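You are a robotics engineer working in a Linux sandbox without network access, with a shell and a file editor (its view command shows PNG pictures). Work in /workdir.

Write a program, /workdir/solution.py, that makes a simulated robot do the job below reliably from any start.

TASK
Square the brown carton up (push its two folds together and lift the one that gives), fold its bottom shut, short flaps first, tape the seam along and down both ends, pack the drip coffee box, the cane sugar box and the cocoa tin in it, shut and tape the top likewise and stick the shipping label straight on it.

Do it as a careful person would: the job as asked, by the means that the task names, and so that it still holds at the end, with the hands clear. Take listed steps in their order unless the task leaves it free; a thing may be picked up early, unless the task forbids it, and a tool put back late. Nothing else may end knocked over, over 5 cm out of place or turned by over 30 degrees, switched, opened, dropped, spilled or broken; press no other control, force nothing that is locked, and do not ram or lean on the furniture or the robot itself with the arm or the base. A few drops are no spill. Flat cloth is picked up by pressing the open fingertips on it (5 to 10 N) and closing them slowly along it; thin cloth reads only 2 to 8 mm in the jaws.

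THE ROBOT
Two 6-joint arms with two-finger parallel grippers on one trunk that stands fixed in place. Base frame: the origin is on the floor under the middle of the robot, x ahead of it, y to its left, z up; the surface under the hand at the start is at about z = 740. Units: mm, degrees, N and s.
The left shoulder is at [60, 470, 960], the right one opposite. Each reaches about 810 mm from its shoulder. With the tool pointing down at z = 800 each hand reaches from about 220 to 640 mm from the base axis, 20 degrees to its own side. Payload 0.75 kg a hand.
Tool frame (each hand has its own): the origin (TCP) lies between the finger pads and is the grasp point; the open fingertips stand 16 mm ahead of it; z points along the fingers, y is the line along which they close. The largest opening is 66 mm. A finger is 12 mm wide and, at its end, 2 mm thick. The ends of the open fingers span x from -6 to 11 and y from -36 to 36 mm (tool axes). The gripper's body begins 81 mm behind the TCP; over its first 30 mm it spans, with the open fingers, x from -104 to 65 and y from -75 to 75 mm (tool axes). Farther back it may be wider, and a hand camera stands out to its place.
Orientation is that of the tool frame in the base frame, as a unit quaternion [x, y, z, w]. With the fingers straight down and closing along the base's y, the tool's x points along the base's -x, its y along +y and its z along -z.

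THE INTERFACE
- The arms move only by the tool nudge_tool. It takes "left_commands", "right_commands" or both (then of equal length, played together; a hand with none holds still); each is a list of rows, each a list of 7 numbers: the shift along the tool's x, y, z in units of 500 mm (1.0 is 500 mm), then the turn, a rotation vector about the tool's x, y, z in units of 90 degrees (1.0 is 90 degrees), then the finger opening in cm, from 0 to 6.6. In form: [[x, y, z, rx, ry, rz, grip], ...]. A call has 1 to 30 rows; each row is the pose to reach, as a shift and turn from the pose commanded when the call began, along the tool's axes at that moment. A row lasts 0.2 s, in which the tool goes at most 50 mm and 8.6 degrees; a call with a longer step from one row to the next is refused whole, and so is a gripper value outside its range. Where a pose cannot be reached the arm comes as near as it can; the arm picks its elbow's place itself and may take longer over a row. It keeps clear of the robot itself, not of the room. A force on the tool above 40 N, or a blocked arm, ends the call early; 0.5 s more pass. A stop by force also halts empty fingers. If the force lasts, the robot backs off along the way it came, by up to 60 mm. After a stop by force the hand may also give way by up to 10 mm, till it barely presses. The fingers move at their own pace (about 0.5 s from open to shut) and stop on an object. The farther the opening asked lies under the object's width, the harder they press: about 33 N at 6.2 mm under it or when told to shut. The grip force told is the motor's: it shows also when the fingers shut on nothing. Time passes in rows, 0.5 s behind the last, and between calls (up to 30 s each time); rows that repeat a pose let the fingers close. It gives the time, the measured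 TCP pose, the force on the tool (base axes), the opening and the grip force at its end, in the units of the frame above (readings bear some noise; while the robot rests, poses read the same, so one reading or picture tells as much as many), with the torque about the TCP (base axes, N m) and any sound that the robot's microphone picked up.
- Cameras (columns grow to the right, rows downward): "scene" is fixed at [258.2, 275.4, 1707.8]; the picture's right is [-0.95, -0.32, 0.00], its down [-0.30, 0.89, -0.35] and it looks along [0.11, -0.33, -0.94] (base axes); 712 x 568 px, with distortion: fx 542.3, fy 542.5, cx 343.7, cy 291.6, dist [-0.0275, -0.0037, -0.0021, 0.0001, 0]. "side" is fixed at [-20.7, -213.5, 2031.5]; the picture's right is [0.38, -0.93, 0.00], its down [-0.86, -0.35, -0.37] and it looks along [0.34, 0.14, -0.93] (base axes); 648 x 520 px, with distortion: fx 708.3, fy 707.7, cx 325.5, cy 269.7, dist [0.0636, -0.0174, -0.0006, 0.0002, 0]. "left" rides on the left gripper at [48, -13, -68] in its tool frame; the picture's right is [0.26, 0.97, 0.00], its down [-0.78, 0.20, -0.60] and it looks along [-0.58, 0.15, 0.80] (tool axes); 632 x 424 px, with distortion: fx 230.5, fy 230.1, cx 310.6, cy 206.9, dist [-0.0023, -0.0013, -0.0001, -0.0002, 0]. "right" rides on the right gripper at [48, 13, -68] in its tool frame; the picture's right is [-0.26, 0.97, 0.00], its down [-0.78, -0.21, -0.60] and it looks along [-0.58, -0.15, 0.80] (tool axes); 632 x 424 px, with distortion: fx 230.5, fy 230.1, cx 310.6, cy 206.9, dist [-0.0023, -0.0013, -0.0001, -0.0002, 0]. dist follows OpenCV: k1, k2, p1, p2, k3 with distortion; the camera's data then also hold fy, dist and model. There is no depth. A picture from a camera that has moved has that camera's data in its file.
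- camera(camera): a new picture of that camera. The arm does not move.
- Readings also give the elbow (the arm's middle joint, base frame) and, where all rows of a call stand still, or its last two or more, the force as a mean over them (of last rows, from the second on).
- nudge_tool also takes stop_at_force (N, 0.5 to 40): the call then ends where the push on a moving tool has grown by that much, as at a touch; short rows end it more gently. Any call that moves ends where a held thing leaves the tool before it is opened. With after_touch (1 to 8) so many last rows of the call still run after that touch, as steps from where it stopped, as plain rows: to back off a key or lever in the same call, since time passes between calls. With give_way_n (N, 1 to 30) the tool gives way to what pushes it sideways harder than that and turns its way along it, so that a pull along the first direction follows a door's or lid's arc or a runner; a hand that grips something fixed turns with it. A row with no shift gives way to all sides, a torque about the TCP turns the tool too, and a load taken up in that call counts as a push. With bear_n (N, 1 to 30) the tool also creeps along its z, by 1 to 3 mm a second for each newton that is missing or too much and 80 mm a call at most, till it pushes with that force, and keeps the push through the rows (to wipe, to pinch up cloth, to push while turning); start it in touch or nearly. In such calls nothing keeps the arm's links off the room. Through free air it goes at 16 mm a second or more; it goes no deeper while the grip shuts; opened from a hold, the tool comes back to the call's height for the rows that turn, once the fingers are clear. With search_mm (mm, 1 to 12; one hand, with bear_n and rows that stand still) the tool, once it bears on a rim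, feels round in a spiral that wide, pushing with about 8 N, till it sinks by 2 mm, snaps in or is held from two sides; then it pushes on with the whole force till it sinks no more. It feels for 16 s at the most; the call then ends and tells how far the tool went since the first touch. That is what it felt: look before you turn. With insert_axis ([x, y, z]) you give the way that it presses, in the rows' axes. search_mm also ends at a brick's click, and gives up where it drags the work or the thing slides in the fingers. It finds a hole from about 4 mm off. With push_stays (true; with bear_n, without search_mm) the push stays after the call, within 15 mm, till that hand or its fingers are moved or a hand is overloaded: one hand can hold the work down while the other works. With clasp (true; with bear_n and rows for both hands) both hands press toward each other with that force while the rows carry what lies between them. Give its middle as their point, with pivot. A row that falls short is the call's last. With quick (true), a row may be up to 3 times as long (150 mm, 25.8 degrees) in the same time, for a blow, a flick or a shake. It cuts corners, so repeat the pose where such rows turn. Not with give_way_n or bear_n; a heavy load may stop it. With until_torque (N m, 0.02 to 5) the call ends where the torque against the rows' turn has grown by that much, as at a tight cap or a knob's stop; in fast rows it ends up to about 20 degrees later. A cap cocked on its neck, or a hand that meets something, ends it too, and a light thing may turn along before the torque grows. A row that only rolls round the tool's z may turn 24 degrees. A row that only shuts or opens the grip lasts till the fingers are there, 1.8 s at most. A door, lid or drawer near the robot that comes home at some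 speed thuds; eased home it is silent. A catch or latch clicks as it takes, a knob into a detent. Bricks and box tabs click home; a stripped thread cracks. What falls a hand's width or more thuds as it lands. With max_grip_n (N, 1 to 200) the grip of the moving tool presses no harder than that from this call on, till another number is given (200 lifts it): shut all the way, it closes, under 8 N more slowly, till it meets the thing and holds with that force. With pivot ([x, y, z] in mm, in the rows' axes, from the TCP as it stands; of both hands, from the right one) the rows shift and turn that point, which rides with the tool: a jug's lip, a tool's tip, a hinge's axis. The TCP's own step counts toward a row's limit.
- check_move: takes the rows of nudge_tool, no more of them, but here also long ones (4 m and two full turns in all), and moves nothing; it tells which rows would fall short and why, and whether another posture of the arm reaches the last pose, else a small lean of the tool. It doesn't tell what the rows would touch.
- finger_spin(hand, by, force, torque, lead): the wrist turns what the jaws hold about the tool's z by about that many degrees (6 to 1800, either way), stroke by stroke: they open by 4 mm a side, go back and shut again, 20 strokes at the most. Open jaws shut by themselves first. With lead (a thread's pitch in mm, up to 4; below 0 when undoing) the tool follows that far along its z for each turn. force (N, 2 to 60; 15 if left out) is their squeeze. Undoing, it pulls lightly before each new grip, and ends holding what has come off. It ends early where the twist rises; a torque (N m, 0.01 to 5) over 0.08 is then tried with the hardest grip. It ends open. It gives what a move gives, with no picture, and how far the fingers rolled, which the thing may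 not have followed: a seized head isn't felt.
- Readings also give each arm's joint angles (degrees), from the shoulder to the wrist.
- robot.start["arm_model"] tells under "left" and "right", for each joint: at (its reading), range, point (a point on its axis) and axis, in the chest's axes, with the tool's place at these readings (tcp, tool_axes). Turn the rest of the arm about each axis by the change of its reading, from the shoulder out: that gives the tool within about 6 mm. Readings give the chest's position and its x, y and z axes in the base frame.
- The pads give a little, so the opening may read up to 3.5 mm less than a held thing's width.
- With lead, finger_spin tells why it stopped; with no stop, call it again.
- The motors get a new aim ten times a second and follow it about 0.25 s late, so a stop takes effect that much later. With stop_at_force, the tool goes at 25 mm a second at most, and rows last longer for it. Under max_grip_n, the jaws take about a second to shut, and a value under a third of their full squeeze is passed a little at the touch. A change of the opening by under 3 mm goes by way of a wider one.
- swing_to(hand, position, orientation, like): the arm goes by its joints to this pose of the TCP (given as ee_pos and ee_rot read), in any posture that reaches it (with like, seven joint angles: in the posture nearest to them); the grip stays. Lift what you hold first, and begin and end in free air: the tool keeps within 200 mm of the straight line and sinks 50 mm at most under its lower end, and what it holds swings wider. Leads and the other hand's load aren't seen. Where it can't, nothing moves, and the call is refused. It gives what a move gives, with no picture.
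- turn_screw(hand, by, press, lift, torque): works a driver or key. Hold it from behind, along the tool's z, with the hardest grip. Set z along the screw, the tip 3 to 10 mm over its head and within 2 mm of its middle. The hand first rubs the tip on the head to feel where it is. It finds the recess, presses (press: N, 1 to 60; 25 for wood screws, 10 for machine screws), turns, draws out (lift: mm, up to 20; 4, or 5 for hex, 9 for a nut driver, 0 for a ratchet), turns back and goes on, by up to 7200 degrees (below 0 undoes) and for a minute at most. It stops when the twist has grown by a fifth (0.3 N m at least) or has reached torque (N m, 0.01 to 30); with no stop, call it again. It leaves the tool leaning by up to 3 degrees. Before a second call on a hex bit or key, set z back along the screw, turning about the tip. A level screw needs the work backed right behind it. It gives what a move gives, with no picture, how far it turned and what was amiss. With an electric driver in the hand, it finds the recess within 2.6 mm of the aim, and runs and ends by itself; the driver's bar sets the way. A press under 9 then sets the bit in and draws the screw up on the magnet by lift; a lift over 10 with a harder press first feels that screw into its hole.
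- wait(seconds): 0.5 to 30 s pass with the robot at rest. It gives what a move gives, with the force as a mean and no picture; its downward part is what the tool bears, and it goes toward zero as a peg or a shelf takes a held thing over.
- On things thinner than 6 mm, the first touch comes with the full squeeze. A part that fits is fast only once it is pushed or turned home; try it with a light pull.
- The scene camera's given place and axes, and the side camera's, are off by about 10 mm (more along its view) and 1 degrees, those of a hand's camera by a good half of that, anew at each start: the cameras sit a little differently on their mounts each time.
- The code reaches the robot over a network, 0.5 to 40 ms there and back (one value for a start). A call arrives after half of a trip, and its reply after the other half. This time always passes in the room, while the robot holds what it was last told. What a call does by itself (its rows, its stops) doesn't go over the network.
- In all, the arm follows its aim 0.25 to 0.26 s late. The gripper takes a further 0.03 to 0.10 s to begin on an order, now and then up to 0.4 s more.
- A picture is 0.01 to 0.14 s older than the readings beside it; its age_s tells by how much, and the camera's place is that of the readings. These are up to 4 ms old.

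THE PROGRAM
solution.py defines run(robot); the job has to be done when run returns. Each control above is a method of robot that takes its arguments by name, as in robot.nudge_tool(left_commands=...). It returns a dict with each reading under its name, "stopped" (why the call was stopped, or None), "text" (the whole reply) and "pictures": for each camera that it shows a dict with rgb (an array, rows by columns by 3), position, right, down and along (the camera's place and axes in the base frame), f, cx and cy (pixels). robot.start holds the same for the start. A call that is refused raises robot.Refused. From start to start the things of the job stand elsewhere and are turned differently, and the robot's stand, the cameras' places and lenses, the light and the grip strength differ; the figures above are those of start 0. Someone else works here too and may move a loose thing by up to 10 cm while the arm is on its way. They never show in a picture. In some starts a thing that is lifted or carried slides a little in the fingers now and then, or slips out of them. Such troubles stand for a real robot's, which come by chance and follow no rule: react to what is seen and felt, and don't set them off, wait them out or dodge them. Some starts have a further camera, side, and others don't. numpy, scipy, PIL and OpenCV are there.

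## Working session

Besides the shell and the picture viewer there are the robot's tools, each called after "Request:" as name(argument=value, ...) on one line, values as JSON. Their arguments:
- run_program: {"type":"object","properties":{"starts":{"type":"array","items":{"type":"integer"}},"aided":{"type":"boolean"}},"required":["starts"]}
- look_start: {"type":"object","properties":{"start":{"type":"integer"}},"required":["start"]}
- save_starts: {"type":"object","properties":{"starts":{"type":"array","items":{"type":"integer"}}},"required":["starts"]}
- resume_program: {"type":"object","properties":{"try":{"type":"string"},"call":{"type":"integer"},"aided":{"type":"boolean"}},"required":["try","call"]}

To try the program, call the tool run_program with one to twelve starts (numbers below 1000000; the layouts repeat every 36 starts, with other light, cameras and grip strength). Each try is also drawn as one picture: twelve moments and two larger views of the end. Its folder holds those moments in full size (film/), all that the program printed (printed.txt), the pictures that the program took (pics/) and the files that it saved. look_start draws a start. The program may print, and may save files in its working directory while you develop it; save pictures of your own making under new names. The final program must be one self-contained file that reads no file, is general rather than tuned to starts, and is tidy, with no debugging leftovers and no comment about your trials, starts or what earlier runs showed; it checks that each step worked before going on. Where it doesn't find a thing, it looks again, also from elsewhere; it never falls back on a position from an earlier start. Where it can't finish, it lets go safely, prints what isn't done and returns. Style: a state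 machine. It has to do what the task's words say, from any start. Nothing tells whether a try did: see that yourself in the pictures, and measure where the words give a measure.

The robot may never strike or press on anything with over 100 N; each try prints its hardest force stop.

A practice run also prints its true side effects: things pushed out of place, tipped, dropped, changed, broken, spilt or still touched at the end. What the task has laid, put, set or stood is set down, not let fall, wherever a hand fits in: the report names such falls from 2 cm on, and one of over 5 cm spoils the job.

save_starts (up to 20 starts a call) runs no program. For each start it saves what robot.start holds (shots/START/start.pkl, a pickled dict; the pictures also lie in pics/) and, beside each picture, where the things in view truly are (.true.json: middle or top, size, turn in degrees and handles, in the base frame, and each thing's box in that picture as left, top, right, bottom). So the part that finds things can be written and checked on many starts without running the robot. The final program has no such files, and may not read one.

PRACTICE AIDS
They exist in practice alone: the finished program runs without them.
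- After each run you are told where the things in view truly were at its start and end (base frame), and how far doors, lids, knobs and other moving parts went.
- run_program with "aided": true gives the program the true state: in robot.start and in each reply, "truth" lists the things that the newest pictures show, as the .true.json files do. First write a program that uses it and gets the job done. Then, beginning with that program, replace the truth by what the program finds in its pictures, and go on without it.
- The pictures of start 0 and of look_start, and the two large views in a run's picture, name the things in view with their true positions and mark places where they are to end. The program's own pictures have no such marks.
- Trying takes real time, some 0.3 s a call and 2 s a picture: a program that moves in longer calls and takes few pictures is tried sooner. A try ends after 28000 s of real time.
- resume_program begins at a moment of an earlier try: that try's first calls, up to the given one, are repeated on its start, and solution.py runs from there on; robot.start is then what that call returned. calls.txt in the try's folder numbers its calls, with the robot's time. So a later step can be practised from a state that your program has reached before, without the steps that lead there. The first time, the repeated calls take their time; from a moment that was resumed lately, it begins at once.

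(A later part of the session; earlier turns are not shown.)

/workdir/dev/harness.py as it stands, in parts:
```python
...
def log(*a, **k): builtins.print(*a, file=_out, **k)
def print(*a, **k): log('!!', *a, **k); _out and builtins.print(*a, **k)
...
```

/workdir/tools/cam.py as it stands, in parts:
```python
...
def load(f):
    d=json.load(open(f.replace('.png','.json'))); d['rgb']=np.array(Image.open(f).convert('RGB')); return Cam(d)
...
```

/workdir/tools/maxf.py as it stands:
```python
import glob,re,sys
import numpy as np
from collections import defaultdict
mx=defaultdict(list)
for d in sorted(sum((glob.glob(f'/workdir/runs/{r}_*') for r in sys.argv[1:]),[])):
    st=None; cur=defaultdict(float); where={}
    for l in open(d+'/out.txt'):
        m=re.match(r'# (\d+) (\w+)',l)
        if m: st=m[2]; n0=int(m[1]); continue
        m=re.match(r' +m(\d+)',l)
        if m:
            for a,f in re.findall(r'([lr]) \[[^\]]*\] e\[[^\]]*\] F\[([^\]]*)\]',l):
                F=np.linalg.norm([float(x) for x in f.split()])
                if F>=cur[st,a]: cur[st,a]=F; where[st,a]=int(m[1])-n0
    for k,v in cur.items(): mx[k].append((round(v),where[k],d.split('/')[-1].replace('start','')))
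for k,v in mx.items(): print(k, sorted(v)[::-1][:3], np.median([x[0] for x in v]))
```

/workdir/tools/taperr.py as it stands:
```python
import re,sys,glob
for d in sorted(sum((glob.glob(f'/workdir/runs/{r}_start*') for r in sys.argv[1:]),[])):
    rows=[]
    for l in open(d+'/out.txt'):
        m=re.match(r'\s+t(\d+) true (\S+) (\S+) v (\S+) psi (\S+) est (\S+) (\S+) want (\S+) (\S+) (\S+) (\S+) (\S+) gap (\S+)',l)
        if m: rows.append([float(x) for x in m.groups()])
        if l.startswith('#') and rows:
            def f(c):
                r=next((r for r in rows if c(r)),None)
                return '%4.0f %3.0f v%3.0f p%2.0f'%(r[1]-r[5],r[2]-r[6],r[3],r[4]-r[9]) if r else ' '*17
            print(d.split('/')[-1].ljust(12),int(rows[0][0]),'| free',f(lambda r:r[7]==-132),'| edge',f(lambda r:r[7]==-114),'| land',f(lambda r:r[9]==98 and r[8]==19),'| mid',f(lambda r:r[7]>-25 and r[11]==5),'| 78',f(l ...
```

```bash
cd /workdir && python3 tools/taperr.py 077; python3 tools/maxf.py 077
```

```text
077_start151 232 | free   -2  -1 v  4 p-1 | edge    0   1 v  1 p 0 | land    2   3 v  8 p 0 | mid    0   0 v  6 p-1 | 78    4   1 v  8 p-1 | far   -2  -4 v  5 p 0
077_start151 478 | free   -2   1 v  4 p 0 | edge   -1  11 v -3 p-2 | land   11   6 v  4 p 3 | mid   16   1 v  3 p 4 | 78    7   0 v  5 p 1 | far    0  -5 v  8 p 3
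077_start195 233 | free    2  -1 v -6 p-1 | edge    0   5 v -4 p 0 | land    1   2 v -3 p 1 | mid    4   1 v -5 p 1 | 78   -2   1 v -3 p 0 | far   -4  -3 v -1 p 1
077_start195 483 | free   -1   2 v -6 p 0 | edge    0  -2 v -3 p-2 | land    2   3 v  8 p 0 | mid    4   0 v  5 p 1 | 78    1   1 v -1 p 0 | far   -1  -3 v  4 p 0
077_start197 227 | free    0  -3 v  2 p-1 | edge    0   0 v  1 p 0 | land    1   0 v  1 p 0 | mid    3   0 v  2 p 1 | 78    1  -1 v  4 p 1 | far   -5   2 v  5 p 0
077_start197 471 | free    1  -2 v -3 p 0 | edge    0  -2 v -1 p-1 | land    2   0 v -0 p 0 | mid    5   1 v -0 p 1 | 78    2   0 v -0 p 1 | far   -7   0 v  4 p 1
077_start198 262 | free   -1  -2 v -1 p-1 | edge    1  -1 v -4 p-1 | land    1   1 v  0 p 1 | mid    4   0 v -2 p 1 | 78   -1   0 v  1 p 0 | far   -3  -1 v  3 p 0
077_start198 508 | free    1  -1 v -6 p-1 | edge    0   1 v -5 p-1 | land    0   0 v -4 p 0 | mid    4   1 v -4 p 1 | 78    2   2 v -2 p 0 | far    0  -2 v  2 p 1
077_start199 281 | free    1   1 v -1 p 0 | edge    0   2 v  0 p 0 | land    1   1 v  2 p 1 | mid    2   0 v  3 p 1 | 78   -3   1 v  1 p 0 | far    0  -1 v  6 p 0
077_start199 553 | free    1  -1 v -7 p 0 | edge    1  -2 v -5 p-2 | land    1   0 v -2 p 0 | mid    4   0 v  1 p 1 | 78   -2   1 v  3 p 0 | far   -3  -3 v  5 p 1
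077_start200 228 | free    0   0 v -4 p 0 | edge   -1   0 v -4 p 0 | land    2   4 v -3 p 0 | mid    2   0 v -1 p 0 | 78    3   1 v -0 p 1 | far   -4  -2 v  0 p 1
077_start200 479 | free    2  -3 v -6 p-1 | edge   -1  -1 v -7 p-1 | land   -1  -1 v -2 p 0 | mid    4   0 v -2 p 2 | 78    0   2 v -2 p 1 | far   -2  -1 v -3 p 2
077_start201 224 | free    2  -5 v -7 p-1 | edge   -1  -1 v -6 p-1 | land   -2  -1 v -2 p 0 | mid    1   0 v  1 p 1 | 78   -3   1 v  0 p 0 | far   -1   0 v  2 p 1
077_start202 239 | free    2  -4 v -3 p-1 | edge    0  -1 v -2 p-1 | land    3   3 v -1 p 1 | mid    5   0 v -1 p 1 | 78    4  -1 v -2 p 0 | far    0  -3 v  6 p 2
077_start202 487 | free    1  -4 v -1 p-1 | edge    0  -6 v -2 p-3 | land    7   2 v  3 p 2 | mid   12   1 v  2 p 3 | 78    8   0 v -2 p 2 | far   -2  -4 v  1 p 4
077_start203 225 | free    1  -3 v -4 p-1 | edge    0   2 v -4 p-1 | land   -1   0 v -3 p 0 | mid    4   0 v -3 p 1 | 78    1   1 v  2 p 0 | far   -3  -2 v  5 p 1
077_start203 471 | free   -1  -3 v -5 p-1 | edge   -1  -1 v -6 p-2 | land   -1   1 v -4 p 0 | mid    4   1 v  0 p 1 | 78    0   0 v  2 p 0 | far   -3  -3 v  3 p 1
077_start206 246 | free   -3  -3 v 11 p-1 | edge    0  -1 v  6 p-2 | land    2   2 v -1 p-1 | mid    6   0 v  2 p 0 | 78    5   1 v -1 p 0 | far   -4  -2 v  3 p 1
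077_start206 497 | free   -1   0 v -6 p 0 | edge    1  -2 v -4 p-2 | land    4   2 v -5 p 0 | mid    7   0 v -2 p 1 | 78    3   1 v -3 p-1 | far   -4  -1 v -3 p 0
077_start210 234 | free    1  -5 v -3 p-1 | edge    0   0 v -2 p-1 | land    1   0 v  1 p 1 | mid    5   0 v  0 p 1 | 78    0   2 v  5 p 0 | far   -3  -2 v  5 p 1
077_start210 492 | free    1  -4 v -3 p-1 | edge   -1  -4 v -5 p-4 | land   10   0 v 10 p 3 | mid   16   1 v  8 p 4 | 78    6   0 v  3 p 2 | far   -4  -3 v  6 p 4
077_start211 219 | free   -1   2 v -1 p 0 | edge   -1  -1 v -1 p 0 | land   -1   2 v  0 p-1 | mid    0   0 v  0 p-1 | 78    2   0 v -0 p-1 | far   -2  -1 v  0 p-1
077_start211 477 | free    2   1 v -1 p 0 | edge   -1  -1 v -3 p 2 | land   -8  -1 v  8 p-3 | mid    6   0 v -0 p-1 | 78    4   2 v -3 p-3 | far    0  -2 v  1 p-2
('clear_table', 'l') [(28, 10, '077_200'), (21, 10, '077_206'), (9, 11, '077_203')] 8.0
('lay_out', 'r') [(4, 28, '077_198'), (4, 16, '077_210'), (4, 16, '077_206')] 4.0
('square', 'l') [(24, 8, '077_211'), (24, 8, '077_206'), (23, 8, '077_195')] 21.0
('square', 'r') [(25, 8, '077_195'), (24, 8, '077_199'), (23, 12, '077_203')] 22.0
('stand_up', 'l') [(24, 21, '077_200'), (23, 21, '077_211'), (22, 22, '077_197')] 22.0
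('stand_up', 'r') [(20, 18, '077_200'), (19, 18, '077_206'), (18, 20, '077_198')] 17.0
('shut', 'l') [(28, 28, '077_206'), (26, 28, '077_200'), (25, 30, '077_210')] 24.0
('shut', 'r') [(30, 30, '077_210'), (27, 30, '077_203'), (25, 16, '077_151')] 17.0
('check_flaps', 'l') [(5, 2, '077_203'), (4, 2, '077_201'), (4, 2, '077_199')] 3.0
('check_flaps', 'r') [(5, 7, '077_151'), (4, 7, '077_206'), (4, 7, '077_197')] 2.0
('hold', 'l') [(18, 4, '077_198'), (17, 4, '077_210'), (17, 4, '077_202')] 15.5
('tape', 'r') [(26, 9, '077_199'), (25, 9, '077_206'), (25, 9, '077_198')] 18.5
('tape', 'l') [(19, 45, '077_200'), (18, 47, '077_211'), (18, 47, '077_151')] 17.0
('check_gun', 'r') [(27, 13, '077_201'), (5, 11, '077_211'), (5, 3, '077_151')] 3.5
('check_tape', 'l') [(7, 3, '077_197'), (7, 2, '077_201'), (6, 3, '077_199')] 4.5
('turn_over', 'l') [(24, 12, '077_151'), (24, 10, '077_206'), (23, 8, '077_202')] 22.0
('turn_over', 'r') [(20, 8, '077_211'), (20, 8, '077_203'), (20, 8, '077_195')] 18.5
('splay', 'l') [(15, 17, '077_151'), (9, 14, '077_211'), (9, 14, '077_210')] 9.0
('splay', 'r') [(13, 17, '077_151'), (10, 14, '077_199'), (9, 15, '077_198')] 9.0
('pack', 'l') [(11, 15, '077_202'), (11, 15, '077_151'), (10, 17, '077_203')] 10.0
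('pack', 'r') [(5, 12, '077_151'), (4, 14, '077_199'), (4, 13, '077_195')] 2.0
('stick_label', 'l') [(18, 13, '077_195'), (17, 13, '077_206'), (17, 13, '077_199')] 16.0
('stick_label', 'r') [(21, 56, '077_195'), (20, 56, '077_151'), (20, 48, '077_206')] 19.0
('check_label', 'l') [(5, 3, '077_210'), (5, 3, '077_206'), (5, 3, '077_199')] 4.0
('check_label', 'r') [(3, 7, '077_202'), (3, 7, '077_199'), (3, 7, '077_197')] 2.0
('check_packing', 'l') [(4, 2, '077_199')] 4.0
```

```bash
cd /workdir && cat src/b_arm.py
```

```text
# -------------------------------------------------------------------------------------------------- arms

OPEN = 66.0
TIP, LOWER_EDGE, UPPER_EDGE = vec(4, 0, 16), vec(9, 0, 16), vec(-1, 0, 16)   # of the fingertips, in tool axes
UPPER_ARM, ELBOW_OFFSET, FOREARM, HAND_LENGTH = math.hypot(300, 60), math.degrees(math.atan2(60, 300)), 300.0, 199.8
TOOL_AHEAD = np.column_stack([-Z, Y, X])
LOWEST, HIGHEST = vec(-175, -104, 2, -175, -105, -175), vec(175, 70, 178, 175, 126, 175)
REST, HIGH = vec(5, -25, 100, 0, 50, 0), vec(25, -12, 88)
TRUNK = Block(-105, 0, 0, 600, 2000, 845)

# The soft joints: sag for each mm of lever of elbow, wrist, hand and camera; the share of it that the motors
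# do not read; friction at no load and for each degree of sag; give for each N mm.
SAG = np.array([[0, 0, 0, 0], [.19, .64, .16, .43], [0, .57, .05, .38],
                [0, 0, .92, 0], [0, 0, .55, -.16], [0, 0, 0, 0]]) / 300
UNREAD_SAG = vec(0, .1, .25, 0, .15, 0)
FRICTION, LOAD_FRICTION = vec(.34, .13, .36, .22, .18, .42), vec(0, .51, .36, 0, 0, 0)
GIVE = vec(.76, .32, .29, .92, .51, 2.0) / 1000

# Outermost points of the hand in tool axes: rail, cameras, wrist.
HAND_BODY = np.array([(0, 75, -90), (0, -75, -90), (0, 40, -81), (0, -40, -81), (-104, 0, -100), (-55, 0, -90),
                      (65, 20, -80), (65, -20, -80), (0, 0, -200)], float)
FINGER = np.vstack([vec(*tip) + np.outer(range(0, 76, 15), edge)   # an outer edge on either side of a finger
                    for tip, edge in (((7, 2, 16), (.22, .42, -1)), ((-2, 2, 16), (-.36, .15, -1)))])


class Pose(namedtuple("Pose", "p R grip push")):
    """Where the TCP is to be, the finger opening, and the force that the hand is to exert there."""

    def shifted(self, shift):
        return self._replace(p=self.p + shift)

    def opened(self, grip):
        return self._replace(grip=grip)

    def pushing(self, push):
        return self._replace(push=push)

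    def blend(self, other, t):
        return Pose(self.p + (other.p - self.p) * t, slerp(self.R, other.R, t), other.grip,
                    self.push + (other.push - self.push) * t)

    def steps_to(self, other, mm, degrees):
        return max(norm(other.p - self.p) / mm, norm(turn_of(self.R.T @ other.R)) / degrees,
                   norm(other.push - self.push) / 4)

    def row_to(self, other):
        """The row of nudge_tool that leads to another pose."""
        row = [*(self.R.T @ (other.p - self.p) / 500), *(turn_of(self.R.T @ other.R) / 90), other.grip / 10]
        return [float(value) for value in row]

    def outline(self):
        """Points of the hand's body, then points along the fingers."""
        finger = FINGER + self.grip / 2 * Y
        return self.p + np.vstack([HAND_BODY, finger, finger * (1, -1, 1)]) @ self.R.T


def pitched(heading, pitch, roll=0.0):
    """The tool's axes when it points along a heading and down by pitch; at roll 0 the fingers close level."""
    return turn(heading * Z) @ turn(pitch * Y) @ turn(roll * X) @ TOOL_AHEAD


ArmState = namedtuple("ArmState", "q sense goal order")


class Arm:
    """One arm's kinematics and softness, and the state that it was last sent to."""

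    def __init__(self, name, sign):
        self.name, self.sign = name, sign
        self.shoulder = vec(60, -470 * sign, 960)
        self.zero = np.zeros(6)      # true joint angles less the read ones
        self.mount = np.zeros(6)     # shift and turn of the camera on its mount
        self.sense = np.zeros(6)     # which way each joint last moved
        self.tip = TIP               # the point in tool axes at which the hand pushes
        self.load = None             # place in tool axes and weight of a held thing
        self.holding = None          # the name of a held thing
        self.q = self.goal = self.order = None

    @property
    def state(self):
        return ArmState(self.q, self.sense, self.goal, self.order)

    @state.setter
    def state(self, state):
        self.q, self.sense, self.goal, self.order = state

    def pose(self, point, pitch, heading=None, roll=0.0, grip=OPEN, push=NONE, tip=TIP):
        """The pose that puts tip at point; without a heading the tool lies in the arm's own plane."""
        p = point
        for _ in range(3 if heading is None else 1):
            R = pitched(heading_of(p - self.shoulder) if heading is None else heading, pitch, roll)
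            p = point - R @ tip
        return Pose(p, R, grip, push)

    def chain(self, q):
        """The TCP, the tool's axes, and each joint's axis and a point on it."""
        s = self.sign
        A = turn(s * q[0] * Z)
        across = A[:, 1]
        elbow = self.shoulder + A @ turn(q[1] * Y) @ vec(60, 0, 300)
        A = A @ turn((q[1] + q[2] - 90) * Y)
        forearm = A[:, 0]
        wrist = elbow + FOREARM * forearm
        A = A @ turn(s * q[3] * X)
        bend = A[:, 1]
        A = A @ turn(q[4] * Y) @ turn(s * q[5] * X)
        axes = np.array([s * Z, across, across, s * forearm, bend, s * A[:, 0]])
        points = np.array([self.shoulder, self.shoulder, elbow, wrist, wrist, wrist])
        return wrist + HAND_LENGTH * A[:, 0], A @ TOOL_AHEAD, axes, points

    def pose_at(self, q, grip=OPEN):
        return Pose(*self.chain(q)[:2], grip, NONE)

    def spare_reach(self, pose):
        return UPPER_ARM + FOREARM - norm(pose.p - HAND_LENGTH * pose.R[:, 2] - self.shoulder)

    def postures(self, pose):
        """The joint angles that give a pose: the wrist bent one way and the other."""
        w = pose.p - HAND_LENGTH * pose.R[:, 2] - self.shoulder
        d = norm(w)
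        if not 60 < d < UPPER_ARM + FOREARM - 1:
            return []
        pan = heading_of(w)
        lift = (90 - ELBOW_OFFSET - math.degrees(math.asin(w[2] / d))
                - math.degrees(math.acos((UPPER_ARM ** 2 + d * d - FOREARM ** 2) / (2 * UPPER_ARM * d))))
        elbow = 180 + ELBOW_OFFSET - math.degrees(
            math.acos((UPPER_ARM ** 2 + FOREARM ** 2 - d * d) / (2 * UPPER_ARM * FOREARM)))
        M = (turn(pan * Z) @ turn((lift + elbow - 90) * Y)).T @ pose.R @ TOOL_AHEAD.T
        twist, bend, roll = np.degrees([math.atan2(M[1, 0], -M[2, 0]), math.acos(min(1, max(-1, M[0, 0]))),
                                        math.atan2(M[0, 1], M[0, 2])])
        s = self.sign
        return [vec(s * pan, lift, elbow, s * twist, bend, s * roll),
                vec(s * pan, lift, elbow, s * wrap(twist + 180), -bend, s * wrap(roll + 180))]

    def posture_near(self, pose, q):
        options = [q + wrap(option - q) for option in self.postures(pose)]
        if not options:
            raise Setback(f"a place is out of the {self.name} arm's reach")
        new = min(options, key=lambda option: abs(option - q).sum())
        twist = new[3] - q[3]
        if abs(new[4] * cos_sin(twist)[1]) < 0.3 and abs(new[4]) < 4:   # a straight wrist need not twist
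            new[3:] = q[3], new[4] * cos_sin(twist)[0], q[5] + wrap(new[5] + twist - q[5])
        return new

    def sag(self, q):
        p, R, axes, points = self.chain(q)
        masses = np.array([points[2], points[3], p, p + 100 * R[:, 0]])
        levers = np.einsum("jk,jmk->jm", axes, np.cross(masses[None] - points[:, None], -Z))
        levers[:, 3] -= levers[:, 2]
        return (levers * SAG).sum(1)

    def true_angles(self, read):
        return read + self.zero + UNREAD_SAG * self.sag(read)

    def aim(self, q, push=NONE):
        """The joint angles to ask for so that the arm comes to rest at q and exerts the push."""
        p, R, axes, points = self.chain(q)
        moments = np.cross(p + R @ self.tip - points, push)
        if self.load is not None:
            moments += np.cross(p + R @ self.load[0] - points, self.load[1] * Z)
        sag = self.sag(q)
        friction = (FRICTION + LOAD_FRICTION * abs(sag)) * self.sense
        return q - self.zero - (1 + UNREAD_SAG) * sag + friction + GIVE * (axes * moments).sum(1)

    def advance(self, pose):
        """Take a pose as the next goal; returns the pose to order for it."""
        q = self.posture_near(pose, self.q)
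        self.sense = np.clip(self.sense + (q - self.q) / 0.08, -1, 1)
        self.q, self.goal = q, pose
        return self.pose_at(self.aim(q, pose.push), pose.grip)

    def room(self, path, q, blocks):
        """How far (in degrees, or 2 mm) a path begun in posture q keeps from all limits and from the blocks."""
        poses = path[:1]
        for a, b in itertools.pairwise(path):
            n = math.ceil(a.steps_to(b.pushing(a.push), 40, 8))
            poses += [a.blend(b, k / n) for k in range(1, n + 1)]
        reach = min(map(self.spare_reach, poses))
        if reach < 2:
            return reach - 100
        points = np.array([pose.outline() for pose in poses])
        over_table = points[:, :len(HAND_BODY), 2].min() - TABLE - 2
        room = min(reach, over_table, *(block.clearance(points) for block in [TRUNK, *blocks])) / 2
        for pose in poses:
            new = self.posture_near(pose, q)
            to_limit = min((new - self.zero - LOWEST).min(), (HIGHEST - new + self.zero).min()) - 3
            as_read = TRUNK.clearance(self.pose_at(new - self.zero, pose.grip).outline()) / 2
            room, q = min(room, to_limit - 10 * (to_limit < -2), as_read, 45 - abs(new - q).max()), new
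        return room


Plan = namedtuple("Plan", "merit room path q")


class Hands:
    """Moves both arms, making up for their softness, and keeps the latest readings."""

    def __init__(self, robot):
        self.robot, self.reading = robot, dict(robot.start)
        self.arms = self.left, self.right = Arm("left", -1), Arm("right", 1)
        self.blocks = {}
        self.sounds = []
        for arm in self.arms:
            self.resync(arm)
            arm.goal = arm.pose_at(arm.q)

    def note(self, reply):
        self.reading.update(reply)
        self.sounds += [word.strip() for line in re.findall("heard: (.*)", reply["text"]) for word in line.split(",")]
        return reply

    def other(self, arm):
        return self.right if arm is self.left else self.left

    def angles(self, arm):
        return np.delete(vec(*self.reading[arm.name + "_joint angles"]), 2)

    def gap(self, arm):
        return self.reading[arm.name + "_finger_gap"]

    def corrected(self, arm, p, R):
        """A pose on the hand as the motors read it, put where the calibrated arm has it."""
        angles = self.angles(arm)
        read, true = arm.pose_at(angles), arm.pose_at(arm.true_angles(angles))
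        change = true.R @ read.R.T
        return true.p + change @ (p - read.p), change @ R

    def where(self, arm):
        R = Rotation.from_quat(self.reading[arm.name + "_ee_rot"]).as_matrix()
        return Pose(*self.corrected(arm, vec(*self.reading[arm.name + "_ee_pos"]), R), self.gap(arm), NONE)

    def tip(self, arm):
        pose = self.where(arm)
        return pose.p + pose.R @ arm.tip

    def lag(self, arm):
        """How far the hand's tip is from its goal."""
        return self.tip(arm) - arm.goal.p - arm.goal.R @ arm.tip

    def resync(self, arm):
        """After a stop the robot holds the arm where it is."""
        arm.q, arm.sense = arm.true_angles(self.angles(arm)), np.zeros(6)
        arm.order = arm.pose_at(arm.aim(arm.q))

    def wait(self, seconds):
        self.note(self.robot.wait(seconds=seconds))

    def move(self, left=None, right=None, step=20, rows=1):
        """Go in straight lines through a pose or a list of poses for each hand, both hands keeping pace."""
        paths = {arm: [path] if isinstance(path, Pose) else path
                 for arm, path in zip(self.arms, (left, right)) if path is not None}
        goals = {arm: [arm.goal] for arm in paths}
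        for k in range(max(map(len, paths.values()))):
            legs = {arm: (goals[arm][-1], path[min(k, len(path) - 1)]) for arm, path in paths.items()}
            n = max(rows, *(math.ceil(a.steps_to(b, step, 6) - 1e-6) for a, b in legs.values()))
            for arm, (a, b) in legs.items():
                goals[arm] += [a.blend(b, j / n) for j in range(1, n + 1)]
        todo = [dict(zip(goals, poses)) for poses in zip(*goals.values())][1:]
        while todo:
            todo = self.play(todo)

    @staticmethod
    def rows_for(todo):
        """The rows of one call: for each, the number of its goal and the arms' states."""
        rows = []
        for index, goals in enumerate(todo):
            if len(rows) > 24:
                break
            legs = {arm: (arm.order, arm.advance(goal)) for arm, goal in goals.items()}
            n = max(1, *(math.ceil(a.steps_to(b, 49, 8.5)) for a, b in legs.values()))
            for j in range(1, n + 1):
                for arm, (a, b) in legs.items():
                    arm.order = a.blend(b, j / n)
                rows.append((index, {arm: arm.state for arm in legs}))
        if len(rows) > 30:
            raise Setback("an arm would have to jump")
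        return rows

    def play(self, todo):
        """Send as many goals as fit in one call; returns those that are still to do."""
        start = {arm: arm.state for arm in todo[0]}
        try:
            rows = self.rows_for(todo)
        finally:
            for arm, state in start.items():
                arm.state = state
        reply = self.note(self.robot.nudge_tool(**{
            arm.name + "_commands": [arm.order.row_to(states[arm].order) for _, states in rows] for arm in start}))
        short = {name: [int(row) for row in re.findall(r"\d+", numbers)]
                 for name, numbers in re.findall(r"(\w+) hand out of reach[^:]*:([^(]*)", reply["text"])}
        stop_row = re.search(r"row (\d+)", reply["stopped"] or "")
        last = len(rows)
        if stop_row:
            last = int(stop_row[1])
        elif short and len(start) == 2:
            last = min(min(numbers, default=last) for numbers in short.values())
        index, states = rows[last - 1]
        for arm, state in states.items():
            arm.state = state
            if last in short.get(arm.name, ()) and not arm.goal.push.any():
                self.resync(arm)
        return self.after_stop(reply["stopped"], todo[index:]) if reply["stopped"] else todo[index + 1:]

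    def after_stop(self, why, rest):
        """Go on if the fingers have merely come off a flap; anything else ends the step."""
        arm = self.left if "left hand" in why else self.right
        if "left the tool" not in why or arm.holding:
            self.halt(why)
        idle = {arm: arm.goal for arm in self.arms}
        for arm in self.arms:
            self.resync(arm)
        return [{**idle, **goals} for goals in rest[:1] + rest]

    def halt(self, why):
        for arm in self.arms:
            grip = arm.goal.grip
            self.resync(arm)
            arm.goal = arm.pose_at(arm.q, grip)
        raise Setback(why)

    def move_one(self, arm, path, **pace):
        self.move(**{arm.name: path}, **pace)

    def grip(self, arm, opening, rows=4):
        self.move_one(arm, arm.goal.opened(opening), rows=rows)

    def feel_down(self, *arms):
        """Lower the hands till their fingertips bear on something."""
        for _ in range(6):
            self.move(**{arm.name: arm.goal.shifted((self.lag(arm)[2] - 7) * Z) for arm in arms}, step=3)
            if all(self.lag(arm)[2] > 5 for arm in arms):
                return
        raise Setback("the fingertips found nothing to bear on")

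    def swing(self, arm, q, splits=2):
        """Go by the joints, in shorter legs if the robot refuses the whole."""
        arm.sense = np.sign(q - arm.q)
        angles = arm.aim(q)
        order = arm.pose_at(angles)
        try:
            reply = self.note(self.robot.swing_to(
                hand=arm.name, position=order.p.tolist(), orientation=Rotation.from_matrix(order.R).as_quat().tolist(),
                like=np.insert(angles, 2, 0).tolist()))
        except self.robot.Refused as refusal:
            if not splits:
                raise Setback(str(refusal)) from refusal
            self.swing(arm, (arm.q + q) / 2, splits - 1)
            return self.swing(arm, q, splits - 1)
        arm.q, arm.goal, arm.order = q, arm.pose_at(q, arm.goal.grip), order
        if reply["stopped"]:
            self.halt(reply["stopped"])

    def clearance(self, arm, q):
        """How far the hand in a posture is from the table, the things on it and the other hand."""
        points = arm.pose_at(q, arm.goal.grip).outline()
        other = self.other(arm).goal.outline()
        return min(points[:, 2].min() - TABLE - 60, np.linalg.norm(points[:, None] - other, axis=2).min() - 50,
                   *(block.clearance(points) for block in [TRUNK, *self.blocks.values()]))

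    def travel(self, arm, q):
        """Swing to a posture: directly if that way is clear, else over the top."""
        def spare(route):
            legs = between([arm.q, *route], lambda change: abs(change).max() / 4)
            return min(min(self.clearance(arm, w) for w in legs) - needed, 0)

        def lifted(w, pan):
            return np.r_[pan, HIGH[1:], w[3:]]

        needed = min(25, self.clearance(arm, arm.q) - 3, self.clearance(arm, q) - 3)
        middle = (arm.q + q) / 2
        routes = [[q]] if abs(q - arm.q).max() < 70 else []
        routes += [[lifted(middle, HIGH[0]), q], [lifted(arm.q, HIGH[0]), lifted(q, HIGH[0]), q],
                   [lifted(arm.q, arm.q[0]), lifted(q, q[0]), q]]
        for w in next((route for route in routes if spare(route) == 0), None) or max(routes, key=spare):
            self.swing(arm, w)

    def rest(self, arm):
        if abs(arm.q - REST).max() > 1:
            self.travel(arm, REST)

    def plan(self, arm, paths, touching=("carton",)):
        """Of the paths offered, and the postures to begin them in, the one with the most room; early ones first."""
        blocks = [block for name, block in self.blocks.items() if name not in touching]
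        best = Plan(-math.inf, -math.inf, None, None)
        for rank, path in enumerate(paths):
            if best.merit > 14 - rank / 4:
                break
            for q in arm.postures(path[0]):
                room = min(arm.room(path, q, blocks), 14)
                if (merit := room - rank / 4 - abs(q - arm.q).max() / 200) > best.merit:
                    best = Plan(merit, room, path, q)
        return best

    def enter(self, arm, paths, touching=("carton",)):
        """Choose a path and bring the hand to its beginning."""
        plan = self.plan(arm, paths, touching)
        if plan.room < -10:
            raise Setback(f"the {arm.name} arm has no room for this")
        self.travel(arm, plan.q)
        return plan.path
```

```bash
cd /workdir && ls runs/ | tail -3; ls runs/077_start201 | head -20; cat tools/v.py; cat tools/o.sh; grep -n SHORT runs/07[0-7]_*/printed.txt | cut -c1-220 | head -60
```

```text
077_start206
077_start210
077_start211
calls.txt
film
film.png
grips.pkl
log.pkl
out.txt
pics
printed.txt
see_0005.jpg
see_0009.jpg
see_0012.jpg
see_0016.jpg
see_0020.jpg
see_0024.jpg
see_0028.jpg
see_0033.jpg
see_0036.jpg
see_0040.jpg
see_0044.jpg
see_0048.jpg
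import json,glob,pickle,sys,time,os
from PIL import Image
for f in sorted(glob.glob('/workdir/src/[a-h]_*.py')): exec(open(f).read())
np.set_printoptions(precision=1,suppress=True,linewidth=170)
sys.path.insert(0,'/workdir/tools'); from layout import things
def shot(f):
    d=json.load(open(f.replace('.png','.json'))); d['rgb']=np.array(Image.open(f).convert('RGB')); return d
def pic(f,slack=LOOSE_CAMERA_SLACK):
    d=shot(f); u,_,vt=np.linalg.svd(np.column_stack([d['right'],d['down'],d['along']])); return Picture(d,vec(*d['position']),u@vt,slack)
def draw(p,shape,s,k=0,col=(0,255,0),im=None):
    im=np.clip(p.rgb-4,0,255).astype('u1')[...,::-1].copy() if im is None else im
    for q in p.silhouette(shape.hulls(s.x),None if s.nudges is None else s.nudges[k]): cv2.polylines(im,[(np.clip(q,-2000,2000)*16).round().astype('i4')],True,col,1,cv2.LINE_AA,4)
    return im
def sheet(ims,cols,scale=1,f='/workdir/view/m.png'):
    h=max(i.shape[0] for i in ims); w=max(i.shape[1] for i in ims); ims=[cv2.copyMakeBorder(i,0,h-i.shape[0],0,w-i.shape[1],0) for i in ims]; ims+=[ims[0]*0]*(-len(ims)%cols)
    cv2.imwrite(f,cv2.resize(np.vstack([np.hstack(ims[i:i+cols]) for i in range(0,len(ims),cols)]),None,fx=scale,fy=scale,interpolation=cv2.INTER_AREA))
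def runpic(run,n):
    L,P=pickle.load(open(f'/workdir/runs/{run}/log.pkl','rb')); P={k:(p,R) for k,p,R in P}; ns=[k for k,name,_ in L if name=='camera']
    f=sorted(glob.glob(f'/workdir/runs/{run}/pics/*.png'),key=lambda f:int(os.path.basename(f).split('_')[0]))[ns.index(n)-len(ns)]
    p=Picture(shot(f),*P[n],CAMERA_SLACK); p.n=n; return p
def truth(run,n):
    T={}
    for k,_,r in pickle.load(open(f'/workdir/runs/{run}/log.pkl','rb'))[0]:
        t=r.get('truth') or []; t=t['things'] if isinstance(t,dict) else t
        if k<=n: T.update({x['name']:x for x in t})
    return T
def runhands(run,n):
    """Hands with the calibration and the readings of call n"""
    L=pickle.load(open(f'/workdir/runs/{run}/log.pkl','rb'))[0]; r={}
    for k,_,x in L:
        if k<=n: r.update(x)
    h=Hands(type('R',(),dict(start=r))); f=sorted(glob.glob(f'/workdir/runs/{run}/state_*.pkl'),key=os.path.getmtime)[-1]
    for a,b in zip(h.arms,pickle.load(open(f,'rb'))[0][2]['hands'][1]): a.zero,a.mount=b[2]['zero'],b[2]['mount']
    return h
# tools/o.sh RUN [from-state-call] [to]  : out.txt between calls
awk -v a=${2:-0} -v b=${3:-99999} '{if(match($0,/^(# |   [mt])[0-9]+/)){s=substr($0,RSTART,RLENGTH);gsub(/[^0-9]/,"",s);n=s+0} if(n>=a&&n<=b)print}' /workdir/runs/$1/out.txt | sed -E 's/\[ +/[/g; s/ +/ /g; s/ \]/]/g' | cut -c1-${W:-160}
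```

```bash
cd /workdir && grep -H SHORT runs/07[0-7]_*/out.txt runs/060_*/out.txt | cut -c1-200 | head -60; cat > /tmp/a.py <<'E'
import pickle,sys
L=pickle.load(open(f'/workdir/runs/{sys.argv[1]}/log.pkl','rb'))[0]
a,b=int(sys.argv[2]),int(sys.argv[3])
for k,n,r in L:
    if a<=k<=b:
        print(k,n,r.get('right_joint angles'),r.get('right_ee_pos'))
        if len(sys.argv)>4 and k in map(int,sys.argv[4:]): print(r.get('text','')[:900])
E
python3 /tmp/a.py 077_start201 276 288 280 281 282; python3 /tmp/a.py 077_start201 218 226;  python3 /tmp/a.py 077_start210 544 560 547 553
```

```text
runs/072_start27/out.txt:  SHORT 153 left  rm can: row 4 (row 4: the arm would meet the robot's body; short by 12.0 mm and 0.0 degrees)
runs/072_start27/out.txt:  SHORT 154 left  rm can: row 1 (row 1: the arm would meet the robot's body; short by 29.0 mm and 1.0 degrees)
runs/072_start27/out.txt:  SHORT 155 left  rm can: row 1 (row 1: the arm would meet the robot's body; short by 33.0 mm and 1.0 degrees)
runs/072_start27/out.txt:  SHORT 156 left  rm can: row 1 (row 1: the arm would meet the robot's body; short by 42.0 mm and 0.0 degrees)
runs/072_start27/out.txt:  SHORT 157 left  rm can: row 1 (row 1: the arm would meet the robot's body; short by 43.0 mm and 0.0 degrees)
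runs/073_start27/out.txt:  SHORT 161 left  rm can: row 5 (row 5: the arm would meet the robot's body; short by 11.0 mm and 0.0 degrees)
runs/073_start27/out.txt:  SHORT 162 left  rm can: row 1 (row 1: the arm would meet the robot's body; short by 22.0 mm and 1.0 degrees)
runs/073_start27/out.txt:  SHORT 163 left  rm can: row 1 (row 1: the arm would meet the robot's body; short by 34.0 mm and 1.0 degrees)
runs/073_start27/out.txt:  SHORT 164 left  rm can: row 1 (row 1: the arm would meet the robot's body; short by 36.0 mm and 1.0 degrees)
runs/073_start52/out.txt:  SHORT 597 left  rm can: row 5 (row 5: the arm would meet the robot's body; short by 9.0 mm and 0.0 degrees)
runs/073_start52/out.txt:  SHORT 598 left  rm can: row 1 (row 1: the arm would meet the robot's body; short by 20.0 mm and 2.0 degrees)
runs/073_start52/out.txt:  SHORT 603 left  rm can: row 2 (row 2: the arm would meet the robot's body; short by 13.0 mm and 0.0 degrees)
runs/075_start52/out.txt:  SHORT 588 left  rm can: row 5 (row 5: the arm would meet the robot's body; short by 9.0 mm and 0.0 degrees)
runs/075_start52/out.txt:  SHORT 589 left  rm can: row 1 (row 1: the arm would meet the robot's body; short by 19.0 mm and 2.0 degrees)
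runs/075_start52/out.txt:  SHORT 594 left  rm can: row 1 (row 1: the arm would meet the robot's body; short by 3.0 mm and 0.0 degrees)
runs/077_start201/out.txt:  SHORT 281 right arm can: row 4 (row 4: the arm can't take that pose from this posture; short by 6.0 mm and 1.0 degrees)
runs/077_start210/out.txt:  SHORT 553 right arm can: row 12 (row 12: the arm can't take that pose from this posture; short by 6.0 mm and 4.0 degrees)
runs/060_start16/out.txt:  SHORT 601 left  rm can: row 5 (row 5: the arm would meet the robot's body; short by 8.0 mm and 0.0 degrees)
runs/060_start16/out.txt:  SHORT 602 left  rm can: row 1 (row 1: the arm would meet the robot's body; short by 19.0 mm and 2.0 degrees)
runs/060_start16/out.txt:  SHORT 603 left  rm can: row 1 (row 1: the arm would meet the robot's body; short by 31.0 mm and 2.0 degrees)
runs/060_start16/out.txt:  SHORT 607 left  rm can: row 2 (row 2: the arm would meet the robot's body; short by 12.0 mm and 0.0 degrees)
276 nudge_tool [91.7, 42.6, 0.0, 70.0, 83.6, -63.4, -126.5] [219.2, 149.4, 1009.2]
277 nudge_tool [90.8, 38.8, 0.0, 73.9, 83.6, -61.9, -124.1] [226.3, 137.7, 1022.5]
278 nudge_tool [89.8, 34.6, 0.0, 78.5, 83.3, -59.8, -119.5] [233.9, 125.2, 1034.2]
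279 nudge_tool [92.6, 40.9, 0.0, 64.9, 87.9, -62.6, -128.7] [209.6, 157.7, 1047.5]
280 nudge_tool [52.7, -5.9, 0.0, 107.4, 90.6, -15.4, -94.9] [412.3, -95.9, 1166.5]
time: 408.3
left_ee_pos: [429.2, -10.8, 943.7]
left_ee_rot: [0.714, 0.48, -0.411, 0.301]
left_contact_force: [-1.5, 1.5, 14.9]
left_ft_torque: [-0.12, -0.02, 0.04]
left_finger_gap: 0.0
left_gripper_force: 26.3
left_joint angles: [36.4, 43.3, 0.0, 65.7, 66.1, 66.9, -102.1]
left_elbow: [259.8, 320.4, 1136.1]
right_ee_pos: [412.3, -95.9, 1166.5]
right_ee_rot: [-0.291, 0.715, 0.162, 0.615]
right_contact_force: [3.2, 4.5, -2.5]
right_ft_torque: [0.1, 0.08, -0.02]
right_finger_gap: 21.7
right_gripper_force: 32.8
right_joint angles: [52.7, -5.9, 0.0, 107.4, 90.6, -15.4, -94.9]
right_elbow: [76.4, -447.8, 1266.8]
right joints allow a turn about the tool's z of: [270.0, -80.0]
chest position: [-0.1, 0.0, 960.1]
chest axes: [[1.0, 0.0, 0.0002], [0.0, 1.0, 0.0], [-0.0002, 0.0, 1.0]]
281 nudge_tool [40.8, -7.7, 0.0, 110.0, 70.5, -2.3, -70.4] [448.8, -143.6, 1161.5]
time: 409.8
left_ee_pos: [429.2, -10.9, 943.7]
left_ee_rot: [0.714, 0.48, -0.411, 0.301]
left_contact_force: [-1.4, 2.3, 16.8]
left_ft_torque: [-0.12, -0.02, 0.01]
left_finger_gap: 0.0
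left_gripper_force: 25.1
left_joint angles: [36.4, 43.3, 0.0, 65.7, 66.1, 66.9, -102.1]
left_elbow: [259.8, 320.4, 1136.1]
right_ee_pos: [448.8, -143.6, 1161.5]
right_ee_rot: [-0.258, 0.73, 0.208, 0.598]
right_contact_force: [4.1, 3.5, -3.7]
right_ft_torque: [0.01, 0.01, -0.04]
right_finger_gap: 21.7
right_gripper_force: 32.8
right_joint angles: [40.8, -7.7, 0.0, 110.0, 70.5, -2.3, -70.4]
right_elbow: [74.2, -457.0, 1264.3]
right hand out of reach, approached as far as the arm can: row 4 (row 4: the arm can't take that pose from this posture; short by 6.0 mm and 1.0 degrees)
right joints allow a turn about the tool's z of: [250.0, -150.0]
chest position: [-0.1, 0.0, 960.1]
chest axes: [[1.0, 0.0, 0.0002], 
282 nudge_tool [36.9, -19.7, 0.0, 144.4, 41.3, -57.5, -53.1] [416.1, -341.4, 1134.7]
time: 412.0
left_ee_pos: [429.2, -10.9, 943.7]
left_ee_rot: [0.714, 0.48, -0.411, 0.301]
left_contact_force: [-1.3, 1.1, 15.9]
left_ft_torque: [-0.1, 0.02, 0.05]
left_finger_gap: 0.0
left_gripper_force: 25.8
left_joint angles: [36.4, 43.3, 0.0, 65.7, 66.1, 66.9, -102.1]
left_elbow: [259.8, 320.4, 1136.1]
right_ee_pos: [416.1, -341.4, 1134.7]
right_ee_rot: [-0.116, 0.615, -0.116, 0.771]
right_contact_force: [1.4, 2.3, -3.5]
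right_ft_torque: [0.16, 0.23, 0.05]
right_finger_gap: 21.7
right_gripper_force: 32.7
right_joint angles: [36.9, -19.7, 0.0, 144.4, 41.3, -57.5, -53.1]
right_elbow: [24.0, -495.5, 1261.8]
right joints allow a turn about the tool's z of: [220.0, -120.0]
chest position: [-0.1, 0.0, 960.1]
chest axes: [[1.0, 0.0, 0.0002], [0.0, 1.0, 0.0], [-0.0002, 0.0, 1.0]]
283 nudge_tool [35.7, 0.8, 0.0, 160.0, 40.1, -70.3, 60.1] [390.6, -381.5, 959.6]
284 nudge_tool [16.1, 9.2, 0.0, 127.4, 148.9, -39.2, -8.6] [404.9, -437.9, 841.8]
285 nudge_tool [17.4, 3.8, 0.0, 138.2, 145.6, -34.9, 25.3] [356.1, -444.8, 831.6]
286 nudge_tool [17.5, 3.3, 0.0, 138.3, 145.4, -34.8, 25.5] [356.8, -444.3, 834.1]
287 nudge_tool [26.6, -16.2, 0.0, 129.7, 155.8, -63.1, 17.9] [330.9, -416.0, 960.0]
288 nudge_tool [26.6, -16.2, 0.0, 129.6, 155.8, -63.3, 17.9] [330.9, -416.0, 960.6]
218 nudge_tool [-3.2, 22.6, 0.0, 125.1, -1.9, 32.4, 156.0] [389.7, -491.8, 761.1]
219 nudge_tool [0.6, 38.3, 0.0, 93.0, -2.2, 48.4, 86.7] [519.3, -470.8, 761.1]
220 wait [0.6, 38.4, 0.0, 92.7, -2.2, 48.7, 86.6] [519.4, -470.9, 761.0]
221 camera None None
222 nudge_tool [0.9, 30.3, 0.0, 151.8, -2.4, -73.3, 86.6] [440.8, -456.1, 825.1]
223 nudge_tool [0.2, -3.9, 0.0, 136.7, -2.5, -42.9, -2.7] [518.7, -462.6, 1060.2]
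224 nudge_tool [9.8, 9.4, 0.0, 117.6, -44.8, -45.8, 84.6] [554.8, -281.5, 1063.3]
225 wait [9.9, 9.4, 0.0, 117.5, -44.8, -45.8, 84.6] [554.9, -281.4, 1063.5]
226 camera None None
544 nudge_tool [86.6, 53.8, 0.0, 65.1, 76.1, -59.6, -112.9] [266.0, 166.9, 930.9]
545 nudge_tool [85.7, 50.0, 0.0, 70.1, 74.9, -59.0, -107.6] [272.2, 154.9, 943.1]
546 nudge_tool [88.6, 57.0, 0.0, 53.1, 82.4, -58.6, -116.3] [244.9, 196.8, 956.2]
547 nudge_tool [86.5, 54.0, 0.0, 63.1, 82.4, -56.5, -107.7] [264.3, 171.9, 920.7]
time: 801.3
left_ee_pos: [447.0, 20.6, 867.4]
left_ee_rot: [0.701, 0.507, -0.402, 0.299]
left_contact_force: [-1.8, 1.4, 2.3]
left_ft_torque: [0.03, -0.02, 0.05]
left_finger_gap: 0.0
left_gripper_force: 19.7
left_joint angles: [32.9, 48.1, 0.0, 71.8, 69.2, 63.4, -111.6]
left_elbow: [283.4, 326.9, 1116.7]
right_ee_pos: [264.3, 171.9, 920.7]
right_ee_rot: [-0.458, 0.606, -0.083, 0.645]
right_contact_force: [-0.5, -6.2, -2.6]
right_ft_torque: [0.3, 0.1, -0.01]
right_finger_gap: 23.1
right_gripper_force: 25.0
right_joint angles: [86.5, 54.0, 0.0, 63.1, 82.4, -56.5, -107.7]
right_elbow: [75.4, -191.3, 1087.9]
right joints allow a turn about the tool's z of: [280.0, -60.0]
chest position: [0.2, 0.1, 960.1]
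chest axes: [[1.0, 0.0, 0.0], [0.0, 1.0, 0.0], [0.0, 0.0, 1.0]]
stops so far: 1, the hardest at 40 N
stopped in row 4 (right hand): the force on the tool passed its limit at 40 N (the readin
548 nudge_tool [88.9, 57.3, 0.0, 52.1, 83.2, -58.1, -112.0] [241.0, 200.6, 955.9]
549 nudge_tool [43.4, 4.2, 0.0, 118.1, 20.1, -30.4, -0.5] [469.9, -129.9, 1082.6]
550 nudge_tool [14.6, 10.1, 0.0, 116.3, -31.9, -39.1, 59.3] [566.5, -269.2, 1060.6]
551 nudge_tool [-0.9, -4.3, 0.0, 136.9, 4.1, -43.1, 2.0] [517.0, -486.7, 1061.9]
552 nudge_tool [-0.9, 12.5, 0.0, 152.2, 3.8, -57.0, 92.4] [451.9, -487.6, 890.1]
553 nudge_tool [-1.9, 19.7, 0.0, 127.1, 14.8, -2.0, 82.1] [495.8, -486.6, 807.9]
time: 819.8
left_ee_pos: [447.3, 20.6, 867.7]
left_ee_rot: [0.702, 0.507, -0.401, 0.3]
left_contact_force: [-0.5, 0.6, 1.3]
left_ft_torque: [0.0, 0.03, -0.01]
left_finger_gap: 0.0
left_gripper_force: 19.0
left_joint angles: [32.9, 48.1, 0.0, 71.7, 69.1, 63.4, -111.6]
left_elbow: [283.4, 326.9, 1116.7]
right_ee_pos: [495.8, -486.6, 807.9]
right_ee_rot: [0.725, 0.619, 0.219, 0.207]
right_contact_force: [-2.6, -0.6, 2.6]
right_ft_torque: [0.21, 0.06, -0.11]
right_finger_gap: 21.7
right_gripper_force: 24.7
right_joint angles: [-1.9, 19.7, 0.0, 127.1, 14.8, -2.0, 82.1]
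right_elbow: [216.4, -477.5, 1223.8]
right hand out of reach, approached as far as the arm can: row 12 (row 12: the arm can't take that pose from this posture; short by 6.0 mm and 4.0 degrees)
right joints allow a turn about the tool's z of: [140.0, -280.0]
chest position: [0.2, 0.1, 960.1]
chest axes: [[1.0, 0.0, 0.0], [0.0, 1
554 nudge_tool [-2.0, 20.1, 0.0, 126.4, 26.8, -0.3, 85.3] [495.3, -485.5, 805.1]
555 nudge_tool [-2.0, 20.1, 0.0, 126.0, 26.8, -0.4, 85.9] [498.9, -485.7, 807.4]
556 nudge_tool [-1.5, -10.9, 0.0, 137.4, 3.0, 17.6, 110.1] [420.1, -476.7, 925.8]
557 nudge_tool [-1.5, -11.1, 0.0, 137.5, 2.7, 17.9, 110.2] [418.6, -476.4, 925.8]
558 swing_to [-1.4, -11.1, 0.0, 137.5, 2.7, 17.9, 110.2] [418.4, -476.1, 925.6]
559 swing_to [-1.4, -11.1, 0.0, 137.5, 2.7, 17.9, 110.2] [418.2, -476.1, 925.6]
560 swing_to [23.0, -12.5, 0.0, 89.7, 3.2, 58.4, 77.6] [447.8, -295.2, 1190.3]
```

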